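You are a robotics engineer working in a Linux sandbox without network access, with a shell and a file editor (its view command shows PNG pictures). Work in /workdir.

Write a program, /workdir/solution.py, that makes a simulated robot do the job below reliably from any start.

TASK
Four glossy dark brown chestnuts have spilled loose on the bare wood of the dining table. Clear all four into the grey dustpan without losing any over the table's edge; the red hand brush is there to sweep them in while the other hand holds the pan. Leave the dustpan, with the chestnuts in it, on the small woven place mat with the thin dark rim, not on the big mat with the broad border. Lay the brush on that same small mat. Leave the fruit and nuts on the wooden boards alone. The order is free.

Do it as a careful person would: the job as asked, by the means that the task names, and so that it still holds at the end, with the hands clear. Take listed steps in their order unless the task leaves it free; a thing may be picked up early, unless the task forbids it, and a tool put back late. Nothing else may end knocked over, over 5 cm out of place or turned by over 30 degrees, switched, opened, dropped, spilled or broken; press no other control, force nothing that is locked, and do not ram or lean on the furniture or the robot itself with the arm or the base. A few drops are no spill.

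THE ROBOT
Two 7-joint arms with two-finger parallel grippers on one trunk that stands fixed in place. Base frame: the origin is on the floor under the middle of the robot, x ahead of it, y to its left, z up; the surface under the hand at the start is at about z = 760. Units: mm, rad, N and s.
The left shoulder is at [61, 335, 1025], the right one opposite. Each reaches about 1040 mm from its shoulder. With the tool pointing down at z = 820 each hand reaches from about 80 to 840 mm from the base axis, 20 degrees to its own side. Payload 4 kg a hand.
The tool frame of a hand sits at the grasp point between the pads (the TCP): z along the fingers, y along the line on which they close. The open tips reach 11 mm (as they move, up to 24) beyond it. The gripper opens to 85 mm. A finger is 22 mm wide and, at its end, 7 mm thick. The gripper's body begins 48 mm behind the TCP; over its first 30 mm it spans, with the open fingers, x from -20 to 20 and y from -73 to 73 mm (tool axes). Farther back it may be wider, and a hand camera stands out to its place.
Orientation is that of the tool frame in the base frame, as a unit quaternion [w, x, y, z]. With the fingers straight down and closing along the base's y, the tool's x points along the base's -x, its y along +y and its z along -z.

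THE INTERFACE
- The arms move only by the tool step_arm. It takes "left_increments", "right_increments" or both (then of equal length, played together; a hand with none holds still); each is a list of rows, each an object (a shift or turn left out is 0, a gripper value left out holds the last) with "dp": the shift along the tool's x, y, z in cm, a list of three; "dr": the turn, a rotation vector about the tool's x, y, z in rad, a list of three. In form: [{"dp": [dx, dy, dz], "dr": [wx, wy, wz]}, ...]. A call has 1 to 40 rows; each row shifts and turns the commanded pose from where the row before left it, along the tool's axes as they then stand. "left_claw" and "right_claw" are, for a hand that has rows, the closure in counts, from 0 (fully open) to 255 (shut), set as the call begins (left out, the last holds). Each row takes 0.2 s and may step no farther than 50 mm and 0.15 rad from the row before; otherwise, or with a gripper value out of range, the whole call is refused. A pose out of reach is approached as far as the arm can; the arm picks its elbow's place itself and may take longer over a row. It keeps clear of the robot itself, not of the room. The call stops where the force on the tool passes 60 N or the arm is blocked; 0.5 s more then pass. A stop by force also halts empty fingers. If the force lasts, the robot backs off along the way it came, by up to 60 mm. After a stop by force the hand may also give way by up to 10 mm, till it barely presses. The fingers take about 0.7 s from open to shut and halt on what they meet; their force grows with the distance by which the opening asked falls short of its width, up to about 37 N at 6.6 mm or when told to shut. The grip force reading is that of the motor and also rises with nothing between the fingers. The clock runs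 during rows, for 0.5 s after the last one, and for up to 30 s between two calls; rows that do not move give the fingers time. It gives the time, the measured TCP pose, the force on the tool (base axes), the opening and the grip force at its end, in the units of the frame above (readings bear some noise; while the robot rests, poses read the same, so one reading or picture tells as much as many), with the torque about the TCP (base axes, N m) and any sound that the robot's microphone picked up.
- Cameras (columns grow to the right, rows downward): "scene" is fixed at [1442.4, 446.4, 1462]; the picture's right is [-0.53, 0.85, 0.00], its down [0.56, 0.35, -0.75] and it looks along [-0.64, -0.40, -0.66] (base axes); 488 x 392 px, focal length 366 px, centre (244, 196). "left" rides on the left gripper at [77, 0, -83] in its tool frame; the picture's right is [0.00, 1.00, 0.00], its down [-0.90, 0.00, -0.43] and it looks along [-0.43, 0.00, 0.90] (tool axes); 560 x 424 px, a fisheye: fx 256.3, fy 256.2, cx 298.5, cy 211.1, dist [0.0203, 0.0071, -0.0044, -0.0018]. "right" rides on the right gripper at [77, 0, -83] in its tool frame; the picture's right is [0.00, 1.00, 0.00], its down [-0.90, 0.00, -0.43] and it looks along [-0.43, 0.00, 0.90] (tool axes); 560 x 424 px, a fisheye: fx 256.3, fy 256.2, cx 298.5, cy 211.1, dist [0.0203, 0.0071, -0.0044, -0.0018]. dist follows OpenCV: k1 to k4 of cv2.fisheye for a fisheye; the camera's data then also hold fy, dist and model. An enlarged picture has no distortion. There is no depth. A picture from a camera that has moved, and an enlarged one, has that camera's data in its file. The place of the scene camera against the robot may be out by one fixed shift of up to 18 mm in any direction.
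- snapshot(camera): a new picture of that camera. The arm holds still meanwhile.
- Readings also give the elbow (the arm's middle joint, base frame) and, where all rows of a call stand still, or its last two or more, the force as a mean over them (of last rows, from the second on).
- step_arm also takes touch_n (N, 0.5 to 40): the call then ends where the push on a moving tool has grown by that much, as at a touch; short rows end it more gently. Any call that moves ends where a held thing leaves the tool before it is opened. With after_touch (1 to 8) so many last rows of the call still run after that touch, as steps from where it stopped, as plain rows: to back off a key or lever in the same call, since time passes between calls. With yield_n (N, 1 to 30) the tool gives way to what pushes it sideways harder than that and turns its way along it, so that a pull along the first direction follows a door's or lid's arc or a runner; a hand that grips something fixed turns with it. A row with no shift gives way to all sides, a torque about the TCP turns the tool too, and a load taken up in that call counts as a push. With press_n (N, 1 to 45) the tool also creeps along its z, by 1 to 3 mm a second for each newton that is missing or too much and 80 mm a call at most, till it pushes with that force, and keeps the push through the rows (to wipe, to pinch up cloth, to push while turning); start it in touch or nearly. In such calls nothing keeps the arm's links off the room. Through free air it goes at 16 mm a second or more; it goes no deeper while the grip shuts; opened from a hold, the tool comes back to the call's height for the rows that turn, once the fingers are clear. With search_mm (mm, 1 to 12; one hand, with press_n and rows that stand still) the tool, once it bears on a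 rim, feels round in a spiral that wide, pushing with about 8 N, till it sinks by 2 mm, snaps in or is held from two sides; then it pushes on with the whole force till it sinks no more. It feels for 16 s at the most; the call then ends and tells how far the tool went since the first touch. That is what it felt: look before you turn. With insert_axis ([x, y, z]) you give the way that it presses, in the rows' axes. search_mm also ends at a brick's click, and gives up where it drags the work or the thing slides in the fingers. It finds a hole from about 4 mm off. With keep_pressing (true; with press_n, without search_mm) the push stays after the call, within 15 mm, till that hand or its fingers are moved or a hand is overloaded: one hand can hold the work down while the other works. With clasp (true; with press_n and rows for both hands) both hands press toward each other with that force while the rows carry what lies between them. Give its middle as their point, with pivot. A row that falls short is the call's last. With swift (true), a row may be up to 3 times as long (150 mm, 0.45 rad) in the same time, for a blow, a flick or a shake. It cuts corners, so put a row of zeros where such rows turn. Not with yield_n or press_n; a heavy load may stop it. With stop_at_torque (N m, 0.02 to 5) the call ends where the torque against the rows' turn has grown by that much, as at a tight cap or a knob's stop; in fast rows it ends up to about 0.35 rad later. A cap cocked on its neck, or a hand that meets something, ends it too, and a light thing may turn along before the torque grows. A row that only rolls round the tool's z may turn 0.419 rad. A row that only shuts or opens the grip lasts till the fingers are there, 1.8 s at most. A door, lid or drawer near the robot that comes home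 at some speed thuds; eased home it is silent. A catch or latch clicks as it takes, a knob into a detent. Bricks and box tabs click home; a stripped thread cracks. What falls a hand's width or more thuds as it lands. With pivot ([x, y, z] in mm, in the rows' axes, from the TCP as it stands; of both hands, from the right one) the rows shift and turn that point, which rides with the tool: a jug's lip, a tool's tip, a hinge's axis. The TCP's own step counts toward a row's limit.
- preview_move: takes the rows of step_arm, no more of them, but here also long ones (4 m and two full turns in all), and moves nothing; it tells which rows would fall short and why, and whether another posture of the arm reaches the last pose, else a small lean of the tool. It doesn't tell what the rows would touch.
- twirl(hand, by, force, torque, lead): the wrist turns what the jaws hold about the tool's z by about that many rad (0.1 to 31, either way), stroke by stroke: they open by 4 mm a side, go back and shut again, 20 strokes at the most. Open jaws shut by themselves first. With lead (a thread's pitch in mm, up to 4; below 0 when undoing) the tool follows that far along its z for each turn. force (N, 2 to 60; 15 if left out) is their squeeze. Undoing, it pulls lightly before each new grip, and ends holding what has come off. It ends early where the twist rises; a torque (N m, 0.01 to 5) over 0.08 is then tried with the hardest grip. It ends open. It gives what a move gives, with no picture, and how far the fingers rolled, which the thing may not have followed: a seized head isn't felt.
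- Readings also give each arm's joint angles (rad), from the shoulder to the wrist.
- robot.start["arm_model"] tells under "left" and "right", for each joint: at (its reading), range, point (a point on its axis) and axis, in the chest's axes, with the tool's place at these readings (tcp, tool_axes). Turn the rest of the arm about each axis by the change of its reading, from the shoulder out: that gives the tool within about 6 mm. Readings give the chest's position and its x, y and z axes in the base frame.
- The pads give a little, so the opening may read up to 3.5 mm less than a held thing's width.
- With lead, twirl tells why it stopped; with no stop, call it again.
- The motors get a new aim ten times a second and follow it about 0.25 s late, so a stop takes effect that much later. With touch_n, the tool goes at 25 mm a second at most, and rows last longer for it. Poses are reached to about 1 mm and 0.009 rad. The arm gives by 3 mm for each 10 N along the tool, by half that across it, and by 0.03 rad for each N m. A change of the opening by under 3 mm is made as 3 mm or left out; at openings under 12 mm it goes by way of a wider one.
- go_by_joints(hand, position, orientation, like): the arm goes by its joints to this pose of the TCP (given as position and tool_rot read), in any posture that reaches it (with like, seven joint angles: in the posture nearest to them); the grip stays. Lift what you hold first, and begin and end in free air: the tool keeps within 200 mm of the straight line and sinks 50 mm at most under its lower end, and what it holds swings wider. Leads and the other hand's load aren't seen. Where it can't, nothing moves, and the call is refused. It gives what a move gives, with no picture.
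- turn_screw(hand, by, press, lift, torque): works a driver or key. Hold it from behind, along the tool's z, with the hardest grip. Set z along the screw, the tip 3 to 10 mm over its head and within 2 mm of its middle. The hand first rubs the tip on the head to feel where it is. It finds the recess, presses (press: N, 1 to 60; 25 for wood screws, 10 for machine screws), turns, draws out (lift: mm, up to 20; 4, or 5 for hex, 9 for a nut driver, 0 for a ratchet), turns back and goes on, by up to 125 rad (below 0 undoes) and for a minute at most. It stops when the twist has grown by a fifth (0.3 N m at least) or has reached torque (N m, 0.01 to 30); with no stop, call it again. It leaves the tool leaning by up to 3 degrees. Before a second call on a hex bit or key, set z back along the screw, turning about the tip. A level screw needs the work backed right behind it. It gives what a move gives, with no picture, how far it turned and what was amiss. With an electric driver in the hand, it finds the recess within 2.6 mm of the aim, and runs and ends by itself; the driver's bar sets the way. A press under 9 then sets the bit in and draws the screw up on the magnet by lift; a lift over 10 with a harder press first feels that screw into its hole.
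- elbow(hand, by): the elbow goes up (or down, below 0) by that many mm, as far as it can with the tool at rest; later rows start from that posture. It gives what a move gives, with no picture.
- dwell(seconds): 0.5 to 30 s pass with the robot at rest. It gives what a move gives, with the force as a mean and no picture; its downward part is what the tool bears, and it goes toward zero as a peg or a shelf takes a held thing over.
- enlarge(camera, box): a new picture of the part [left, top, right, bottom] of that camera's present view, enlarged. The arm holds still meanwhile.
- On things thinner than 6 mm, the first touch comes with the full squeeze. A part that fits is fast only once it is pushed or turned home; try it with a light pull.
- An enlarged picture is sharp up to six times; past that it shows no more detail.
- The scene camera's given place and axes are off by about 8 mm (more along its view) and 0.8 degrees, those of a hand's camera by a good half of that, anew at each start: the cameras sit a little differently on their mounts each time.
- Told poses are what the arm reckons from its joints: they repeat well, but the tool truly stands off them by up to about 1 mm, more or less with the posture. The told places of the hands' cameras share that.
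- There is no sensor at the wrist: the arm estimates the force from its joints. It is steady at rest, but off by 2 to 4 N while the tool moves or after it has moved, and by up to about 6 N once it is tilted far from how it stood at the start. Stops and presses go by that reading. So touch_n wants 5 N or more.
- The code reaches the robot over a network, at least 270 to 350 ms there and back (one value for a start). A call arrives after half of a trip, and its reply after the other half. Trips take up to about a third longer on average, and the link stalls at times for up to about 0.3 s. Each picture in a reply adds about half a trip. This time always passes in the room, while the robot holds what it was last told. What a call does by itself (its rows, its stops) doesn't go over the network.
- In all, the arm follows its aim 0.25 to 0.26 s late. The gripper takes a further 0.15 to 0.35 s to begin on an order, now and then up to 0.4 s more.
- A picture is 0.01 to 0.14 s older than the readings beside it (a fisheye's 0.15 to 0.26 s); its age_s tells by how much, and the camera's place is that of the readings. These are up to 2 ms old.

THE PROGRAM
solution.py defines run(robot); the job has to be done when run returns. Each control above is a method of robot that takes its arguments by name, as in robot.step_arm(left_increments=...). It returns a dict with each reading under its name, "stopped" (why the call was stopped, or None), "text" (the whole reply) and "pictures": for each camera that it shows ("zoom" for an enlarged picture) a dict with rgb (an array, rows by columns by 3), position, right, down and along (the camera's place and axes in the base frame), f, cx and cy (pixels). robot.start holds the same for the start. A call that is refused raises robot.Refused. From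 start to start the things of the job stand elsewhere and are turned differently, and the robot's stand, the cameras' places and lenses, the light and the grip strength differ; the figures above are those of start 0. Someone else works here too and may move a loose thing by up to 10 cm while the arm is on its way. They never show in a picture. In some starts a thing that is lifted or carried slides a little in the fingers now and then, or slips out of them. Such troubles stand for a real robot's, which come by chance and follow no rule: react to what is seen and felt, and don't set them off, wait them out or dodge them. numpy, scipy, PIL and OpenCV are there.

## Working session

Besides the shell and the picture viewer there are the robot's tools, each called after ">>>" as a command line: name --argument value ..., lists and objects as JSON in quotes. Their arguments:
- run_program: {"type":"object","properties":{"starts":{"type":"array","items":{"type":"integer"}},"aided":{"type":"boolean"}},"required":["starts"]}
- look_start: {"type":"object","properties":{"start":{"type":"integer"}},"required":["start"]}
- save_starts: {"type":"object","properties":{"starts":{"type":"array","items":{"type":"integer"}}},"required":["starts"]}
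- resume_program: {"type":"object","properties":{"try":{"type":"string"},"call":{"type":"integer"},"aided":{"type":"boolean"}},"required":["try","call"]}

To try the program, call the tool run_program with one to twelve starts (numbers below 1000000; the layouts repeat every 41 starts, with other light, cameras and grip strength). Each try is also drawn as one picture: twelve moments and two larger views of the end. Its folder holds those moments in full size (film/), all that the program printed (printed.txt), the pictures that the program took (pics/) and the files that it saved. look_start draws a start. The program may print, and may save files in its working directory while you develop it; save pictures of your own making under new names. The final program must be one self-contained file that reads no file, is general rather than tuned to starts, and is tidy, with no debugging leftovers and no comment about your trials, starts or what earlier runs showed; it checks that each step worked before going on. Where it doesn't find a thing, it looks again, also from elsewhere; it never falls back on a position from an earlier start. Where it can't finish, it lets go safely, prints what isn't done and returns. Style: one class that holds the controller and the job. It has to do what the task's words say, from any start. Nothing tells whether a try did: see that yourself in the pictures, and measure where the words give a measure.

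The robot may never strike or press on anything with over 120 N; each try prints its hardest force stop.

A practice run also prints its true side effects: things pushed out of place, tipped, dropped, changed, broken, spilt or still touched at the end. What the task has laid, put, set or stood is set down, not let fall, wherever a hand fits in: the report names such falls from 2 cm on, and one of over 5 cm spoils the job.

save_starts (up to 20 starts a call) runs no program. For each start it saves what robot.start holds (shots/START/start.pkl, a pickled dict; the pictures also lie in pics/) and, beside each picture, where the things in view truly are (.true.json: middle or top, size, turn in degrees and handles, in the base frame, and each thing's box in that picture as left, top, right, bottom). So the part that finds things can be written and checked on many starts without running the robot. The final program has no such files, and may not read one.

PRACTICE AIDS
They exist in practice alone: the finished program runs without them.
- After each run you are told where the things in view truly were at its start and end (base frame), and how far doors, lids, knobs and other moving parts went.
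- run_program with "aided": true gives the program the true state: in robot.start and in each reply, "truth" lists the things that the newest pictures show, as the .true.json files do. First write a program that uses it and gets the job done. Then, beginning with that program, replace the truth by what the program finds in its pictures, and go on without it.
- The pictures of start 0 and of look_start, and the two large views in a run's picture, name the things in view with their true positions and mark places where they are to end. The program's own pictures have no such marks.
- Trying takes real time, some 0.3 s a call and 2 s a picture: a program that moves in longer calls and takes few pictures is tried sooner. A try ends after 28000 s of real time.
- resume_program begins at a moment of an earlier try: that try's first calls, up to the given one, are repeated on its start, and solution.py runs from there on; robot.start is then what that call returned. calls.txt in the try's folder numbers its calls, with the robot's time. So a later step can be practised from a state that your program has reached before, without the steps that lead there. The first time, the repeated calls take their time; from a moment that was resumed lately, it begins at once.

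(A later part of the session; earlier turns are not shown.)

```bash
cd /workdir && cat src/d_job.py
```

```text
# ---------------------------------------------------------------- the job

TRAVEL = 1020.0        # height at which an empty hand goes from place to place
LOW = 11.0             # how far a carried thing is lifted
HIGH = 32.0            # and how far over chestnuts and edges, enough for one that droops
OPENING = 40.0         # how much wider than a grip the fingers open
PARKED = {"left": (1.1, 520), "right": (-1.1, 520)}
LOOKOUTS = [(0, 500), (-0.7, 520), (-0.85, 720), (-0.25, 720), (0.4, 720), (0.75, 520)]
MORE_LOOKOUTS = [(0.2, 420), (-0.45, 400), (-0.55, 740), (0.1, 740), (0.8, 720)]


def lookout(hand, azimuth, radius):
    """A pose from which the hand's camera looks straight down."""
    return np.append(SHOULDER[hand][:2] + radius * heading(azimuth), 1120), upright(azimuth, 0.4)


def within_reach(hand, position, rotation):
    """The pose, shifted toward the shoulder or away from it as far as the arm needs."""
    outward = (position - WRIST * rotation[:, 2] - SHOULDER[hand]) * [1, 1, 0]
    shifts = np.arange(-200, 201, 5.0)
    spots = position + shifts[:, None] * outward / length(outward)
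    slack = posture(hand, spots, rotation)[3]
    return spots[np.argmax(np.minimum(slack, 12) - 0.01 * np.abs(shifts))], rotation


def joints_near(hand, position, rotation):
    """Rough joint angles of the posture with the elbow up."""
    wrist, elbow, roll, _ = posture(hand, position, rotation)
    upper, fore = (elbow - SHOULDER[hand]) / UPPER_ARM, (wrist - elbow) / length(wrist - elbow)
    azimuth = np.arctan2(*(wrist - SHOULDER[hand])[1::-1])
    radial = np.append(heading(azimuth), 0)
    lean = [np.arctan2(link @ radial, link[2]) % (2 * np.pi) for link in (fore, rotation[:, 2])]
    lift = np.arctan2(upper @ radial, upper[2])
    sign = 1 if hand == "right" else -1
    return [sign * azimuth, lift, 0, lean[0] - lift, 0, lean[1] - lean[0], sign * roll]


class Sweeper:
    """Moves the arms, keeps track of what lies on the table, and does the job."""

    def __init__(self, robot):
        self.robot = robot
        self.reading = robot.start
        self.scene = None
        self.things = {}
        self.snags, self.refused = [], []
        self.misses = np.zeros((0, 2))
        self.carries = 0
        self.mat_home, self.slipped = None, False

    # ------------------------------------------------------------ arms

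    def pose(self, hand):
        w, x, y, z = self.reading[hand + "_tool_rot"]
        return (np.array(self.reading[hand + "_position"], float),
                Rotation.from_quat([x, y, z, w]).as_matrix())

    def held_by(self, hand):
        return next((t for t in self.things.values() if t.grip and t.grip.hand == hand), None)

    def rows(self, hand, poses, step=45.0, swing=0.14):
        position, rotation = self.pose(hand)
        rows = []
        for spot, axes in poses:
            spin = Rotation.from_matrix(rotation.T @ axes).as_rotvec()
            count = int(max(length(spot - position) / step, length(spin) / swing)) + 1
            for _ in range(count):
                rows.append({"dp": ((spot - position) @ rotation / count / 10).tolist(),
                             "dr": (spin / count).tolist()})
                rotation = rotation @ turn(spin / count)
            position = spot
        return rows

    def play(self, rows, **options):
        """Play rows for one hand or both; tells whether they were stopped."""
        count = max(map(len, rows.values())) + 1
        for first in range(0, count, 40):
            self.reading = self.robot.step_arm(**options, **{
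                hand + "_increments": (own + [{}] * count)[first:min(first + 40, count)]
                for hand, own in rows.items()})
            self.follow_grips()
            if self.reading["stopped"]:
                return True
        return False

    def follow_grips(self):
        """Held things go with the hands, unless they have slipped out."""
        for name, thing in self.things.items():
            if thing.grip:
                position, rotation = self.pose(thing.grip.hand)
                yaw = np.arctan2(rotation[0, 1], -rotation[1, 1]) - thing.grip.yaw
                thing.place = in_frame([*position[:2], yaw], *-thing.grip.point[:2], 0)
                if self.reading[thing.grip.hand + "_finger_gap"] < 0.35 * thing.grip.width:
                    thing.grip, self.slipped = None, True
                    raise RuntimeError(f"the {name} slipped out of the fingers")

    def move(self, hand, poses, step=45.0, swing=0.14, **options):
        stopped = self.play({hand: self.rows(hand, poses, step, swing)}, **options)
        position, rotation = self.pose(hand)
        if stopped or length(position - poses[-1][0]) > 12 or np.trace(
                rotation.T @ poses[-1][1]) < 2.99:
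            self.note_snag(hand, position, rotation)
            raise RuntimeError(f"the {hand} hand didn't get there: {self.reading['stopped']}")

    def note_snag(self, hand, position, rotation):
        """A pose at which a hand fails for the second time is kept out of later plans."""
        if any(other == hand and length(spot - position) < 40 for other, spot in self.snags):
            self.refused.append((hand, position, rotation))
        self.snags.append((hand, position))

    def check_reach(self, thing, poses):
        """Make sure that the arm can take a held thing through poses."""
        hand, poses = thing.grip.hand, poses[::-1][::len(poses) // 30 + 1][::-1]
        preview = self.robot.preview_move(**{hand + "_increments": self.rows(hand, poses, 1e4, 9)})
        miss = re.search(r"fall short\D*(\d+)", preview["text"])
        if miss:
            self.note_snag(hand, *poses[min(int(miss.group(1)), len(poses)) - 1])
            raise RuntimeError(f"the {hand} arm can't take the {thing.grip.name} that way")

    def set_fingers(self, hand, gap):
        self.play({hand: [{}] * 4}, **{hand + "_claw": int(np.clip(3 * (85 - gap), 0, 255))})

    def rise(self, hand):
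        position, rotation = self.pose(hand)
        if position[2] < TRAVEL - 20:
            self.play({hand: self.rows(hand, [
                within_reach(hand, position + [0, 0, 60], rotation),
                within_reach(hand, np.append(position[:2], TRAVEL), rotation)])})

    def go_by_joints(self, hand, position, rotation):
        x, y, z, w = Rotation.from_matrix(rotation).as_quat().tolist()
        self.reading = self.robot.go_by_joints(
            hand=hand, position=position.tolist(), orientation=[w, x, y, z],
            like=[float(angle) for angle in joints_near(hand, position, rotation)])

    def travel(self, hand, position, rotation):
        """Take an empty hand to a pose through the free air above all things."""
        self.rise(hand)
        above = within_reach(hand, np.append(position[:2], max(position[2], TRAVEL)), rotation)
        try:
            self.go_by_joints(hand, *above)
        except self.robot.Refused:
            self.play({hand: self.rows(hand, [above])})
            self.go_by_joints(hand, *above)
        if length(self.pose(hand)[0] - position) > 12:
            self.move(hand, [within_reach(hand, position, rotation)])

    def make_room(self, hand):
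        """Park the other hand at its side, unless it holds something."""
        other = HANDS[hand == "left"]
        parked = lookout(other, *PARKED[other])
        if not self.held_by(other) and length(self.pose(other)[0] - parked[0]) > 30:
            self.travel(other, *parked)

    # ------------------------------------------------------------ looking

    def view(self, hand):
        other = HANDS[hand == "left"]
        arm = arm_balls(other, *self.pose(other), self.reading[other + "_finger_gap"],
                        np.array(self.reading[other + "_elbow"], float))
        picture = self.robot.snapshot(camera=hand)["pictures"][hand]
        return make_view(picture, arm * [1, 1, 1, 1.35] + [0, 0, TABLE, 0],
                         (*self.pose(hand), self.reading[hand + "_finger_gap"]))

    def look_around(self, lookouts):
        for hand in HANDS:
            self.rise(hand)
        for hand in HANDS[::-1] if self.pose("right")[0][1] > -150 else HANDS:
            self.travel(hand, *lookout(hand, *lookouts[0]))
        views = [self.view(hand) for hand in HANDS]
        for spot in lookouts[1:]:
            self.play({hand: self.rows(hand, [lookout(hand, *spot)]) for hand in HANDS})
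            views += [self.view(hand) for hand in HANDS]
        return views

    def look_at(self, point):
        hand = min(HANDS, key=lambda hand: length(point - SHOULDER[hand][:2]))
        offset = point - SHOULDER[hand][:2]
        self.make_room(hand)
        self.travel(hand, *lookout(hand, np.arctan2(offset[1], offset[0]),
                                   np.clip(length(offset) - 20, 290, 740)))
        return self.view(hand)

    def look_closer(self, views, wanted, enough, cells):
        """Add views while so many wanted cells show with less than enough weight."""
        count = len(views)
        for _ in range(4):
            thin = wanted & (sum(view.weight[::4, ::4] for view in views) < enough)
            if thin.sum() < cells:
                break
            density = cv2.GaussianBlur(np.float32(thin), (0, 0), 10) * thin
            point = COARSE_GRID.reshape(-1, 2)[density.argmax()]
            views.append(self.look_at(point))
            wanted = wanted & (length(COARSE_GRID - point) > 150)
        return len(views) > count

    def survey(self):
        """With empty hands, find the table's edge, the things and all that is in the way."""
        views = self.look_around(LOOKOUTS)
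        x, y = np.moveaxis(COARSE_GRID, -1, 0)
        inland = to_local(find_edge(views), COARSE_GRID)[..., 0]
        within = (length(COARSE_GRID) < 1050) & (x > np.where(np.abs(y) < 450, 220, 120))
        self.look_closer(views, within & (inland > -180), 0.6, 100)
        for again in (True, False):
            mat, fits = find_mat(views), {name: find_thing(views, name) for name in OTHER}
            missing = [name for name, found in {"mat": mat, **fits}.items() if found is None]
            if not missing:
                self.things = {name: SimpleNamespace(look=fit.look, place=fit.place, grip=None,
                                                     load=np.zeros((0, 2)))
                               for name, fit in fits.items()}
                self.scene = SimpleNamespace(edge=find_edge(views), mat=mat, refused=self.refused,
                                             nuts=np.zeros((0, 2)))
                self.mat_home = self.mat_home if self.slipped else mat
                if self.count_chestnuts(views) or not again:
                    break
            if not again:
                raise RuntimeError("can't find the " + " or the ".join(missing))
            views += self.look_around(MORE_LOOKOUTS)
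        heights, apart = self.heights(views), nearest(COARSE_GRID, self.scene.nuts)
        doubtful = within & (inland > -100) & (apart < np.where(heights > 0, 280, 20))
        if self.look_closer(views, doubtful, 1.5, 3):
            self.count_chestnuts(views)
            heights = self.heights(views)
        self.scene.field = obstacle_field(heights)

    def heights(self, views):
        known = [(thing.look, thing.place) for thing in self.things.values()]
        known += [("chestnut", (*nut, 0)) for nut in self.scene.nuts] + [("mat", self.scene.mat)]
        return find_heights(views, self.scene.edge, known)

    def count_chestnuts(self, views):
        """Bring the chestnuts up to date; tells whether all are accounted for."""
        scene, pan, brush = self.scene, self.things["pan"], self.things["brush"]
        score, support, load = find_chestnuts(views, pan.place, brush)
        pan.load = pan.load if load is None else load
        score[(to_local(scene.edge, GRID)[..., 0] < 5) | (length(GRID) > 1150)] = 0
        found = peaks(score, 0.4, 10)
        found = found[(length(found[:, None, :2] - self.misses) < 15).sum(1) < 2]
        found[:, 2] += 0.15 * (nearest(found[:, :2], scene.nuts) < 30)
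        found = found[np.argsort(-found[:, 2])]
        for nut in scene.nuts[sample(support, scene.nuts) < 0.45]:
            found[length(found[:, :2] - nut) < 28, :2] = nut
        unclear = (support < 0.2) | (cv2.dilate(score, disc(3)) > 0.25)
        hidden = scene.nuts[sample(unclear, scene.nuts) & (nearest(scene.nuts, found) > 30)]
        count = max(CHESTNUTS - len(pan.load) - len(hidden), (found[:, 2] > 0.7).sum())
        scene.nuts = np.concatenate([found[found[:, 2] > 0.48][:count, :2], hidden])
        return len(scene.nuts) + len(pan.load) >= CHESTNUTS

    def glance(self, **names):
        """Look at things, each by the hand that is over it; tells whether all is where it was."""
        views, same = [self.view(hand) for hand in names.values()], True
        for name, view in zip(names, views):
            thing = self.things[name]
            fit = refine([view], thing.look, thing.place)
            if thing.grip:
                shifted = name == "pan" and way_between(fit.place, thing.place) > 25
                if thing.grip.work and (shifted or fit.quality < 0.6):
                    raise RuntimeError(f"the {name} has shifted in the fingers")
                continue
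            if fit.quality < 0.6 or way_between(fit.place, thing.place) > 25:
                fit, same = find_thing(views, name), False
            if fit is None or fit.look == UPTURNED:
                raise RuntimeError(f"the {name} isn't as it was")
            thing.look, thing.place = fit.look, fit.place
        before = self.scene.nuts
        known = len(before) + len(self.things["pan"].load)
        if not self.count_chestnuts(views) and known >= CHESTNUTS:
            raise RuntimeError("a chestnut isn't where it was")
        return same and (nearest(self.scene.nuts, before) < 25).all()

    # ------------------------------------------------------------ handling

    def ground(self, thing, places):
        """The height of what a thing would stand on at places."""
        foot = to_base(places, PAN_FOOT if thing.look == "pan" else BODIES[thing.look].foot)
        return MAT_HEIGHT * (on_mat(self.scene, foot).max(-1) > 0)

    def held_pose(self, thing, place, lift, pitch=0.0):
        """The hand's pose for a thing lifted that far off the table, its front raised by pitch."""
        position, rotation = tool_pose(thing.grip, place, thing.sag + lift)
        return position, turn(np.append(-pitch * heading(place[2] + np.pi / 2), 0)) @ rotation

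    def take(self, grip):
        """Grip a thing; tells whether it was still where the plan had it."""
        thing, hand = self.things[grip.name], grip.hand
        position, rotation = tool_pose(grip, thing.place)
        try:
            self.travel(hand, position - 110 * rotation[:, 2] + [0, 0, 50], rotation)
        except self.robot.Refused:
            self.note_snag(hand, position, rotation)
            raise
        self.set_fingers(hand, grip.width + OPENING)
        if not self.glance(**{grip.name: hand}):
            return False
        position, rotation = tool_pose(grip, thing.place, self.ground(thing, thing.place))
        self.move(hand, [within_reach(hand, position + [0, 0, 55], rotation)])
        self.move(hand, [(position, rotation)], 5, touch_n=8)
        self.set_fingers(hand, 0)
        if not 0.5 * grip.width < self.reading[hand + "_finger_gap"] < grip.width + 6:
            self.set_fingers(hand, grip.width + OPENING)
            self.note_snag(hand, position, rotation)
            raise RuntimeError(f"the fingers missed the {grip.name}")
        thing.grip, thing.sag, thing.down = changed(grip), 0.0, True
        self.follow_grips()
        return self.glance(**{grip.name: hand})

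    def carry(self, thing, path):
        """Carry a thing along a path, just off the table but well over chestnuts and edges."""
        hand, loaded = thing.grip.hand, len(thing.load) > 0
        places = trace(np.concatenate([[thing.place], path[1:]]), 12.0 if loaded else 18.0)
        over = ((nut_gap(self.scene, thing.look, places) < 10)
                | (footing(self.scene, thing.look, places) < 0)
                | astride(self.scene, thing.look, places))
        lifts = np.where(ndimage.maximum_filter1d(over, 5), HIGH, LOW)
        pitch = 0.035 if loaded else 0.01
        poses = [self.held_pose(thing, place, lift, pitch) for place, lift in zip(places, lifts)]
        self.check_reach(thing, poses)
        thing.down = False
        self.move(hand, poses[:1], 8)
        self.move(hand, poses)
        self.carries += 1

    def lower(self, thing):
        """Lower a thing till it is borne; tells whether that was at the height expected.

        The hand is on its way down before it feels, or the joints' friction would pass for a
        touch. After an early touch it feels again from higher up, as bristles that drag are bent.
        """
        hand, ground, expected = thing.grip.hand, self.ground(thing, thing.place), thing.sag
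        pitch = -0.02 * (thing.look == "pan")
        position, rotation = self.held_pose(thing, thing.place, ground - expected, pitch)
        for lift in (0, 22):
            top = np.append(position[:2], self.pose(hand)[0][2] + lift)
            self.move(hand, [(top, rotation), (top - [0, 0, 3], rotation)], 8, 0.03)
            thing.down = self.play(
                {hand: self.rows(hand, [(position - [0, 0, 9], rotation)], 2)}, touch_n=6)
            thing.sag = max(self.pose(hand)[0][2] - position[2], -2)
            if thing.sag < expected + 4:
                break
        return thing.down and thing.sag < expected + DROOP

    def set_down(self, thing):
        """Stand a held thing on the table. Where that feels wrong, a chestnut may lie under it."""
        if nut_gap(self.scene, thing.look, thing.place) < -3:
            raise RuntimeError(f"a chestnut lies where the {thing.grip.name} was to stand")
        if not self.lower(thing):
            self.note_snag(thing.grip.hand, *self.pose(thing.grip.hand))
            self.slipped = True
            suspect = to_base(thing.place, BODIES[thing.look].middle)
            self.scene.nuts = np.concatenate([self.scene.nuts, suspect])
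            raise RuntimeError(f"the {thing.grip.name} has slid in the fingers or is on something")

    def release(self, thing):
        """Press a drooped thing flat, and let it settle between the loosened fingers."""
        hand, width = thing.grip.hand, thing.grip.width
        if thing.sag > 4:
            position, rotation = self.pose(hand)
            flat = position - [0, 0, thing.sag - 1]
            self.play({hand: self.rows(hand, [(flat, rotation)], 2)}, touch_n=12)
        thing.grip = None
        for slack in (6, OPENING):
            self.set_fingers(hand, width + slack)
        self.rise(hand)

    def follow(self, legs):
        """Go through the legs of a plan; tells whether the plan held to its end."""
        for leg in legs:
            thing = self.things[leg.grip.name]
            self.make_room(leg.grip.hand)
            if not thing.grip and not self.take(leg.grip):
                return False
            if way_between(trace(leg.path), thing.place).max() > 5:
                self.carry(thing, leg.path)
            if not thing.down and (leg.leave or thing.look == "pan"
                                   or footing(self.scene, thing.look, thing.place) > 0):
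                self.set_down(thing)
            if leg.leave:
                self.release(thing)
        return True

    # ------------------------------------------------------------ sweeping

    def stroke(self, way, taken):
        """Push the chestnuts along with the bristles just off the table, then draw back."""
        brush, pan = self.things["brush"], self.things["pan"]
        hand, face = brush.grip.hand, BODIES[brush.look].face
        places = line(brush.place, way.stroke[-1], 5.0)
        inside = PAN_LIP + face - to_local(pan.place, places)[:, 0] if way.inside else -100
        lifts = 3 + np.maximum(ndimage.maximum_filter1d(self.ground(brush, places), 7),
                               ramp(inside, -25, 5) * (4 + self.ground(pan, pan.place)))
        poses = [self.held_pose(brush, place, lift) for place, lift in zip(places, lifts)]
        self.check_reach(brush, poses)
        brush.down = False
        self.move(hand, poses[:1], 6)
        self.move(hand, poses, touch_n=15)
        nuts, self.scene.nuts = self.scene.nuts[taken], self.scene.nuts[~taken]
        nuts += way.direction * ((brush.place[:2] - nuts) @ way.direction + face + 13)[:, None]
        if way.inside:
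            pan.load = np.concatenate([pan.load, to_local(pan.place, nuts)])
            self.carry(brush, plan_draw_out(self.scene, self.things)[0].path)
        else:
            self.carry(brush, places[[-1, -7]])
            self.scene.nuts = np.concatenate([self.scene.nuts, nuts])

    def sweep(self):
        """Plan and make one stroke; tells whether there was a way to do so."""
        if not self.follow(plan_draw_out(self.scene, self.things)):
            return True
        plan = (plan_sweep(self.scene, self.things)
                or plan_sweep(changed(self.scene, field=self.scene.field + 15), self.things))
        if plan is None:
            return False
        way, legs = plan
        aims = self.scene.nuts[way.taken]
        if not self.follow(legs) or not self.glance(pan=way.pan_grip.hand, brush=way.grip.hand):
            return True
        if (nearest(aims, self.scene.nuts) > 18).any():
            return True
        self.stroke(way, nearest(self.scene.nuts, aims) <= 18)
        self.glance(pan=way.pan_grip.hand, brush=way.grip.hand)
        missed = self.scene.nuts[nearest(self.scene.nuts, aims) < 12]
        if len(missed):
            self.misses = np.concatenate([self.misses, missed])
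            raise RuntimeError("the brush didn't move what looks like a chestnut")
        return True

    def let_go(self):
        """Set down whatever the hands hold, where it can stand, and lift them clear."""
        for thing in reversed(self.things.values()):
            for _ in range(4):
                with contextlib.suppress(RuntimeError, self.robot.Refused):
                    if thing.grip:
                        self.find_rest(thing)
                        self.release(thing)
            with contextlib.suppress(RuntimeError, self.robot.Refused):
                if thing.grip and footing(self.scene, thing.look, thing.place) > -20:
                    self.lower(thing)
                    self.release(thing)
        for hand in HANDS:
            if not self.held_by(hand):
                self.rise(hand)

    def find_rest(self, thing):
        """Stand a held thing where it can be left."""
        if thing.grip.name == "brush":
            for leg in plan_draw_out(self.scene, self.things):
                self.carry(thing, leg.path)
        legs = plan_rest(self.scene, self.things, thing.grip.name)
        if legs is None:
            raise RuntimeError(f"there is no room for the {thing.grip.name}")
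        for leg in legs:
            self.carry(thing, leg.path)
        if not thing.down:
            self.set_down(thing)

    def mat_shifted(self):
        """Whether a thing that slipped has pushed the mat out of its place."""
        return length(self.scene.mat[:2] - self.mat_home[:2]) > 35

    def drag_mat(self):
        """Put the mat back, with all that lies on it, by the tips of the shut fingers."""
        plan = plan_drag(self.scene, self.things, self.mat_home)
        if plan is None:
            raise RuntimeError("there is no free spot to drag the mat by")
        grip, path = plan
        hand, (position, rotation) = grip.hand, tool_pose(grip, path[0])
        self.make_room(hand)
        self.travel(hand, position + [0, 0, 150], rotation)
        self.set_fingers(hand, 0)
        self.move(hand, [(position + [0, 0, 70], rotation)])
        self.move(hand, [(position + [0, 0, 8], rotation)], 5, touch_n=8)
        if self.play({hand: self.rows(hand, [(position - [0, 0, 15], rotation)], 2)}, touch_n=6):
            lift = self.pose(hand)[0][2] - position[2]
            rows = self.rows(hand, [tool_pose(grip, place, lift) for place in path])
            self.play({hand: [{}] * 10 + rows}, press_n=35)
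        self.rise(hand)
        self.set_fingers(hand, OPENING)

    def topple_brush(self):
        """Roll the upturned brush onto its side, where it can be gripped and can sweep."""
        plan = plan_topple(self.scene, self.things)
        if plan is None:
            raise RuntimeError("there is no room to turn the brush over")
        hand, poses = plan
        position, rotation = poses[0]
        self.make_room(hand)
        self.travel(hand, position + [0, 0, 150], rotation)
        self.set_fingers(hand, 70)
        self.move(hand, [within_reach(hand, position + [0, 0, 60], rotation)])
        self.move(hand, poses[:1], 5, touch_n=8)
        self.set_fingers(hand, 22)
        try:
            self.move(hand, poses, touch_n=20)
        finally:
            self.set_fingers(hand, 55)
            position, rotation = self.pose(hand)
            self.move(hand, [(position - 60 * rotation[:, 2], rotation)], 8)

    def undone(self):
        """What the last survey shows is left to do."""
        if self.scene is None:
            return ["the things weren't found"]
        left = [f"the {name} isn't on the small mat" for name, thing in self.things.items()
                if mat_margin(self.scene, thing.look, thing.place) < 0]
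        loose = max(CHESTNUTS - len(self.things["pan"].load), len(self.scene.nuts))
        return (left + [f"{loose} of the chestnuts not in the pan"] * (loose > 0)
                + ["the mat is out of its place"] * int(self.mat_shifted()))

    def work(self):
        if self.things["brush"].look == UPTURNED:
            self.topple_brush()
            return
        for _ in range(30):
            if not len(self.scene.nuts) or not self.sweep():
                break
        for _ in range(6):
            if self.follow(plan_draw_out(self.scene, self.things)):
                legs = plan_tidy(self.scene, self.things)
                if legs is None:
                    raise RuntimeError("there is no way to the mat")
                if self.follow(legs):
                    break
        if self.mat_shifted() and not any(map(self.held_by, HANDS)):
            self.drag_mat()

    def run(self):
        idle = 0
        for _ in range(20):
            carries = self.carries
            try:
                self.survey()
                if not self.undone():
                    print("Done: the pan with the chestnuts and the brush are on the small mat.")
                    return
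                self.work()
            except (RuntimeError, self.robot.Refused) as trouble:
                print(f"Looking again, as {trouble}.")
            self.let_go()
            idle = idle + 1 if self.carries == carries else 0
            if idle == 5 or any(map(self.held_by, HANDS)):
                break
        print("Not done: " + "; ".join(self.undone() or ["the end wasn't checked"]) + ".")


def run(robot):
    Sweeper(robot).run()
```

```bash
cd /workdir && sed -n 1,380p src/c_plan.py
```

```text
# ---------------------------------------------------------------- planning

SHOULDER = {"left": np.array([60.0, 335.0, 1025.0]), "right": np.array([60.0, -335.0, 1025.0])}
UPPER_ARM, FOREARM, WRIST = 421.0, 314.0, 309.5
REACH = 728.0
SWING = 130.0          # mm of way that a turn of one rad counts for
REGRIP = 500.0         # mm of way that a change of grip counts for
HEAD = 60.0            # the middle of the bristles along the brush
BEHIND = 34.0          # from a chestnut's middle to the brush's face where that comes down
DEEP = 78.0            # how far into the pan the brush's face goes
DROOP = 7.0            # a held thing that touches down this much early has slid in the fingers
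OTHER = {"pan": "brush", "brush": "pan"}


def string(start, end, radius):
    """Balls (x, y, z, radius) along a line."""
    count = int(length(np.subtract(end, start)) / (1.4 * radius)) + 2
    return np.column_stack([np.linspace(start, end, count), np.full(count, radius)])


def make_grips(name, ways):
    """Grips from rows of: grasp point, the camera's side, tilts, width, cost, fit for the work."""
    return [SimpleNamespace(name=name, hand=hand, point=np.array(point, float), yaw=yaw, tilt=tilt,
                            width=width, cost=cost, work=work)
            for hand in HANDS for point, yaw, tilts, width, cost, work in ways for tilt in tilts]


def pan_body():
    ways = [((-85, 0, 44), 0, (0.75,), 22, 0, True), ((-85, 0, 44), 0, (0.35,), 22, 60, True),
            ((-85, 0, 44), 0, (0, 0.95), 22, 100, False),
            ((-100, 0, 47), np.pi, (0, 0.4), 22, 60, False)]
    for wall in (-121, 121):
        ways += [((20, wall, 34), np.pi, (0, 0.4, 0.75), 3, 130, False),
                 ((45, wall, 28), np.pi, (1.0,), 3, 400, False),
                 ((20, wall, 35), 0, (0, 0.4), 3, 140, False),
                 ((-42, 0.55 * wall, 38), -np.copysign(np.pi / 2, wall), (0.4, 0.8), 3, 180, False)]
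    balls = np.concatenate([
        mirrored(string((160, 111, 8), (-32, 111, 44), 14)),
        string((-32, -90, 44), (-32, 90, 44), 14), string((160, -90, 0), (160, 90, 0), 14),
        mirrored(string((10, 50, 0), (115, 50, 0), 50)), string((-55, 0, 44), (-160, 0, 55), 13)])
    return SimpleNamespace(balls=balls, grips=make_grips("pan", ways),
                           foot=box(-10, 100, 55, 0, 0), middle=np.array([[45.0, 0]]), overhang=-25)


def brush_body(side):
    """The brush on its bristles (side 0), or toppled with them pointing to that side."""
    y, z = (-24 * side, 26) if side else (0, 62)
    ways = [((-49, y, z), 0, (0.3,), 22, 0, True), ((-54, y, z), 0, (0.7,), 22, 100, True),
            ((-46, y, z), np.pi, (0,), 22, 100, True), ((-46, y, z), np.pi, (0.4,), 22, 60, False),
            ((-46, y, z), 0, (0,), 22, 40, False), ((-105, y, z + 4), 0, (0.8,), 22, 300, False)]
    if side:
        slant = 0.065 * side
        ways = [(point, yaw + slant, *rest) for point, yaw, *rest in ways]
        balls = np.concatenate([mirrored(string((0, 19, 18), (122, 19, 18), 21)),
                                string((-30, y, 18), (-130, 1.2 * y, 18), 13)])
    else:
        ways += [((30, 0, 56), np.pi, (0, 0.4, 0.8), 36, 70, False),
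                 ((60, 0, 56), 0, (0, 0.5), 36, 100, False),
                 ((100, 0, 56), np.pi, (0.4, 0.8), 36, 250, False)]
        balls = np.concatenate([string((0, 0, 45), (122, 0, 45), 21),
                                string((-30, 0, 60), (-130, 0, 66), 13)])
    face = 39.0 if side else 19.0
    return SimpleNamespace(balls=balls, grips=make_grips("brush", ways), face=face, overhang=60,
                           foot=box(-14, 136, face, 0, 0), middle=np.array([[25.0, 0]]), side=side)


BODIES = {"pan": pan_body(), "brush": brush_body(0), UPTURNED: brush_body(0),
          "brush, bristles left": brush_body(1), "brush, bristles right": brush_body(-1)}


def upright(yaw, tilt):
    """Tool axes with the camera toward yaw and the fingers leaning that way by tilt."""
    c, s = np.cos(tilt), np.sin(tilt)
    return turn(np.multiply.outer(yaw, [0, 0, 1.0])) @ np.array([[c, 0, s], [0, -1, 0], [s, 0, -c]])


def tool_pose(grip, places, lift=0.0):
    places = np.asarray(places, float)
    position = to_base(places, grip.point[None])[..., 0, :] + [0, 0, TABLE + lift]
    return position, upright(places[..., 2] + grip.yaw, grip.tilt)


def dot(a, b):
    return (a * b).sum(-1)


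def posture(hand, position, rotation):
    """The arm with its elbow up: wrist, elbow, the tool's roll, and the slack to its limits."""
    x, y, z = np.moveaxis(rotation, -1, 0)
    wrist = position - WRIST * z
    far = length(wrist - SHOULDER[hand])[..., None]
    along = (wrist - SHOULDER[hand]) / far
    side = np.cross([0, 0, 1.0], along)
    side /= length(side)[..., None] + 1e-9
    out = np.minimum((UPPER_ARM ** 2 - FOREARM ** 2 + far ** 2) / (2 * far), UPPER_ARM)
    up = np.sqrt(UPPER_ARM ** 2 - out ** 2)
    elbow = SHOULDER[hand] + out * along + up * np.cross(along, side)
    forearm = (wrist - elbow) / length(wrist - elbow)[..., None]
    straight = dot(forearm, z)
    hinge = side - (dot(side, z) / (1.001 + straight))[..., None] * (forearm + z)
    roll = np.arctan2(dot(hinge, x), -dot(hinge, y))
    slack = np.min([REACH - far[..., 0], far[..., 0] - 280, wrist[..., 0] - 90,
                    200 * (straight + 0.33), 200 * (2.7 - np.abs(roll))], 0)
    return wrist, elbow, roll, slack


def arm_balls(hand, position, rotation, gap, elbow=None):
    """Balls (x, y, height above the table, radius) that stand for a hand and its arm."""
    wrist, elbow_up = posture(hand, position, rotation)[:2]
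    elbow = elbow_up if elbow is None else elbow
    own = np.concatenate([
        mirrored([(0, gap / 2 + 3, 11, 12), (0, gap / 2 + 10, -20, 17), (0, 46, -58, 26)]),
        [(77, 0, -95, 30), (0, 0, -100, 45), (0, 0, -160, 48), (0, 0, -230, 48)]])
    centres = [position[..., None, :] + own[:, :3] @ np.swapaxes(rotation, -1, -2)]
    for start, end in ((wrist, elbow), (elbow, SHOULDER[hand])):
        shares = np.arange(4)[:, None] / 4
        centres.append(start[..., None, :] + shares * (end - start)[..., None, :])
    centres = np.concatenate(centres, -2) - [0, 0, TABLE]
    radii = np.broadcast_to(np.append(own[:, 3], [55.0] * 8), centres.shape[:-1])
    return np.concatenate([centres, radii[..., None]], -1)


def obstacle_field(heights):
    """Distance to the other things, with a margin, in cells of (height, x, y)."""
    grown = np.maximum(cv2.dilate(heights, disc(2)), cv2.dilate(heights * (heights > 90), disc(3)))
    solid = COARSE * np.arange(34)[:, None, None] < grown + COARSE * (grown > 0)
    field = np.full((76,) + heights.shape, 120, np.float32)
    field[:34] = np.minimum(COARSE * ndimage.distance_transform_edt(~solid) - COARSE / 2, 120)
    return field


def voxel_of(points):
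    return np.concatenate([points[..., 2:3] / COARSE, cell_of(points, COARSE)], -1)


def balls_of(thing):
    """Balls that stand for a thing and for the arm that holds it."""
    balls = to_base(thing.place, BODIES[thing.look].balls)
    if thing.grip is None:
        return balls
    pose = tool_pose(thing.grip, thing.place)
    return np.concatenate([balls, arm_balls(thing.grip.hand, *pose, thing.grip.width)], -2)


def make_space(scene, balls=()):
    """The room that is left beside the other things, these balls and the chestnuts."""
    field = scene.field.copy()

    def add(ball):
        middle, reach = voxel_of(ball), ball[3] / COARSE + 8
        window = tuple(slice(int(np.clip(m - reach, 0, n)), int(np.clip(m + reach + 1, 0, n)))
                       for m, n in zip(middle, field.shape))
        apart = np.sqrt(sum((axis - m) ** 2 for axis, m in zip(np.ogrid[window], middle)))
        np.minimum(field[window], COARSE * apart - ball[3] - 6, out=field[window])

    for ball in balls:
        add(ball)
    flat = field[:10].min(0)
    nuts = np.full(flat.shape, 200.0)
    for nut in scene.nuts:
        add(np.array([*nut, 0, 12]))
        nuts = np.minimum(nuts, length(COARSE_GRID - nut) - NUT_RADIUS)
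    return SimpleNamespace(field=field, flats=np.stack([flat, nuts]), edge=scene.edge,
                           mat=scene.mat, nuts=scene.nuts, refused=scene.refused)


def on_table(space, points):
    return to_local(space.edge, points)[..., 0]


def on_mat(space, points):
    return (MAT_SIZE / 2 - np.abs(to_local(space.mat, points))).min(-1)


def toll(slack, comfort):
    """0 with comfortable slack, 3 with almost none, and no way without."""
    return np.where(slack > 0, 3 * ramp(slack, comfort, 0) ** 2, np.inf)


def way_between(a, b):
    return np.hypot(length(a[..., :2] - b[..., :2]), SWING * wrap(a[..., 2] - b[..., 2]))


def thing_room(space, look, places):
    """How far a thing keeps from obstacles and from chestnuts, and its weight from the edge."""
    body = BODIES[look]
    balls = to_base(places, body.balls)
    room, nuts = (sample(space.flats, balls, COARSE) - balls[..., 3]).min(-1)
    inland = on_table(space, to_base(places, body.middle))[..., 0]
    return np.minimum(room, inland + body.overhang), nuts, inland


def pose_room(space, hand, position, rotation, gap):
    """The least slack of the arm in its limits and beside obstacles."""
    slack = posture(hand, position, rotation)[3]
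    for other, spot, axes in space.refused:
        if other == hand:
            apart = length(position - spot) + 150 * length((rotation - axes).reshape(-1, 9))
            slack = np.minimum(slack, apart - 70)
    able = slack > -80
    balls = arm_balls(hand, position[able], rotation[able], gap)
    index = np.clip(np.rint(voxel_of(balls)).astype(int), 0, np.array(space.field.shape) - 1)
    clear = (space.field[tuple(np.moveaxis(index, -1, 0))] - balls[..., 3]).min(-1)
    slack[able] = np.minimum(slack[able], clear)
    return slack


def arm_room(space, grip, places):
    poses = tool_pose(grip, places.reshape(-1, 3))
    return pose_room(space, grip.hand, *poses, grip.width + 30).reshape(places.shape[:-1])


def footing(space, look, places):
    """How far a thing's foot keeps from the table's edge."""
    return on_table(space, to_base(places, BODIES[look].foot)).min(-1)


def astride(space, look, places):
    """Whether a thing is over the mat's edge, or nearly."""
    inside = on_mat(space, to_base(places, BODIES[look].balls[:, :2]))
    return (inside.max(-1) > -25) & (inside.min(-1) < 15)


def nut_gap(scene, look, places):
    """How far a thing keeps from the chestnuts."""
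    balls = to_base(places, BODIES[look].balls)
    return (nearest(balls, scene.nuts) - balls[..., 3]).min(-1) - NUT_RADIUS


def rest_room(space, look, places):
    """How well a thing can be left at places: on the table, level and clear of chestnuts."""
    room = np.minimum(footing(space, look, places) - 5, thing_room(space, look, places)[1] - 12)
    if look == "brush":
        inside = on_mat(space, to_base(places, BODIES[look].foot))
        room = np.minimum(room, np.maximum(inside.min(-1), -inside.max(-1)) - 5)
    return room


def excused(slack, places, start_slack, start):
    """A thing that is already in a tight spot may leave it."""
    return slack + max(4 - start_slack, 0) * ramp(way_between(places, start), 150, 70)


def thing_toll(space, thing, places):
    room, nuts, inland = thing_room(space, thing.look, places)
    room = excused(room, places, thing_room(space, thing.look, thing.place)[0], thing.place)
    return (1 + toll(room, 35) + 3 * ramp(nuts, 20, 5) + 5 * ramp(inland, 70, 0)
            + 0.7 * astride(space, thing.look, places))


def arm_toll(space, thing, grip, places):
    slack = arm_room(space, grip, places)
    if grip is thing.grip:
        slack = excused(slack, places, arm_room(space, grip, thing.place), thing.place)
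    return toll(slack, 25)


def line(a, b, step=8.0):
    """Places from a to b, turning the short way."""
    change = np.append(b[:2] - a[:2], wrap(b[2] - a[2]))
    return a + np.linspace(0, 1, int(way_between(a, b) / step) + 2)[:, None] * change


def trace(path, step=8.0):
    return np.concatenate([path[:1]] + [line(a, b, step)[1:] for a, b in zip(path, path[1:])])


def line_cost(space, thing, grip, a, b):
    places = line(a, b)
    tolls = thing_toll(space, thing, places) + arm_toll(space, thing, grip, places)
    return tolls.mean() * max(way_between(a, b), 1e-3)


def straighten(space, thing, grip, path):
    """Cut the corners of a path wherever that costs no more."""
    steps = [min(line_cost(space, thing, grip, a, b), 12 * way_between(a, b))
             for a, b in zip(path, path[1:])]
    kept = [0]
    while kept[-1] < len(path) - 1:
        first = kept[-1]
        kept.append(next((last for last in range(len(path) - 1, first + 1, -1)
                          if line_cost(space, thing, grip, path[first], path[last])
                          <= 1.05 * sum(steps[first:last])), first + 1))
    return path[kept]


def all_places(xs, ys):
    return np.stack(np.meshgrid(xs, ys, np.arange(24) * np.pi / 12), -1).reshape(-1, 3)


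def lattice(space, step):
    places = all_places(np.arange(100, 1200, step), np.arange(-1150, 1151, step))
    return places[(on_table(space, places) > -70) & (length(places[:, :2]) < 1180)]


def plan_legs(space, thing, grips, end, end_cost):
    """The cheapest legs that take a thing to an end, with a change of grip between them.

    end is a place to try beside the lattice, and end_cost(grip, places, is_end) is the cost of
    stopping at places. None if there is no way.
    """
    held = thing.grip
    if held and end_cost(held, end[None], np.array([True]))[0] == 0:
        straight = line_cost(space, thing, held, thing.place, end)
        if straight < 2 * way_between(thing.place, end) + 100:
            return [SimpleNamespace(grip=held, path=np.array([thing.place, end]), leave=False)]
    nodes = np.concatenate([[thing.place, end], lattice(space, 25.0)])
    base = np.concatenate([thing_toll(space, thing, part) for part in np.array_split(nodes, 10)])
    usable = np.isfinite(base)
    nodes, base, is_end = nodes[usable], base[usable], (np.arange(len(nodes)) == 1)[usable]
    count = len(nodes)
    tree = cKDTree(np.column_stack([nodes[:, :2], SWING * heading(nodes[:, 2])]))
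    a, b = tree.query_pairs(44, output_type="ndarray").T
    span = way_between(nodes[a], nodes[b]) + 0.01
    rest = REGRIP + 40 * toll(rest_room(space, thing.look, nodes), 25)
    grips = list(grips) + ([held] if held else [])
    tolls = [arm_toll(space, thing, grip, nodes) for grip in grips]

    arrival = np.where(np.arange(count) == 0, 0.0, np.inf)
    stages, best = [], (np.inf, 0, 0, 0)
    while len(stages) < 5 and arrival.min() < best[0]:
        costs, parents = np.full((len(grips), count), np.inf), {}
        for number, (grip, extra) in enumerate(zip(grips, tolls)):
            entry = arrival + (0 if grip is held else grip.cost + 120 * extra)
            sources = np.flatnonzero(np.isfinite(entry))
            if not len(sources) or (held and (grip is held) == bool(stages)):
                continue
            weight = span * (base[a] + extra[a] + base[b] + extra[b]) / 2
            ok = np.isfinite(weight)
            graph = sparse.csr_matrix(
                (np.concatenate([weight[ok], weight[ok], entry[sources] + 1]),
                 (np.concatenate([a[ok], b[ok], np.full(len(sources), count)]),
                  np.concatenate([b[ok], a[ok], sources]))), (count + 1, count + 1))
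            reached, parents[number] = dijkstra(graph, indices=count, return_predecessors=True)
            costs[number] = reached[:count] + 60 * extra
            near = np.flatnonzero(costs[number] < best[0])
            if len(near):
                total = costs[number, near] + end_cost(grip, nodes[near], is_end[near])
                best = min(best, (total.min(), len(stages), number, near[total.argmin()]))
        stages.append((parents, costs.argmin(0)))
        arrival = costs.min(0) + rest
    if not np.isfinite(best[0]):
        return None

    _, last, number, node = best
    legs = []
    for stage in range(last, -1, -1):
        number = number if stage == last else stages[stage][1][node]
        parents, path = stages[stage][0][number], [node]
        while parents[path[-1]] != count:
            path.append(parents[path[-1]])
        node = path[-1]
        legs.insert(0, SimpleNamespace(grip=grips[number], leave=stage < last, path=straighten(
            space, thing, grips[number], nodes[path[::-1]])))
    return legs


def changed(thing, **values):
    return SimpleNamespace(**{**vars(thing), **values})


def after(things, legs):
    """The things as they will be after these legs."""
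    things = dict(things)
    for leg in legs:
        things[leg.grip.name] = changed(things[leg.grip.name], place=leg.path[-1],
                                        grip=None if leg.leave else changed(leg.grip))
    return things


def free_grips(thing, other):
    """Grips by a hand that doesn't hold the other thing, and that spare the thing's load."""
    return [grip for grip in BODIES[thing.look].grips
            if not (other and other.grip and other.grip.hand == grip.hand)
            and (length(thing.load - grip.point[:2]) > 50 * (grip.width < 10)).all()]


def plan_bring(scene, things, name, goals):
```

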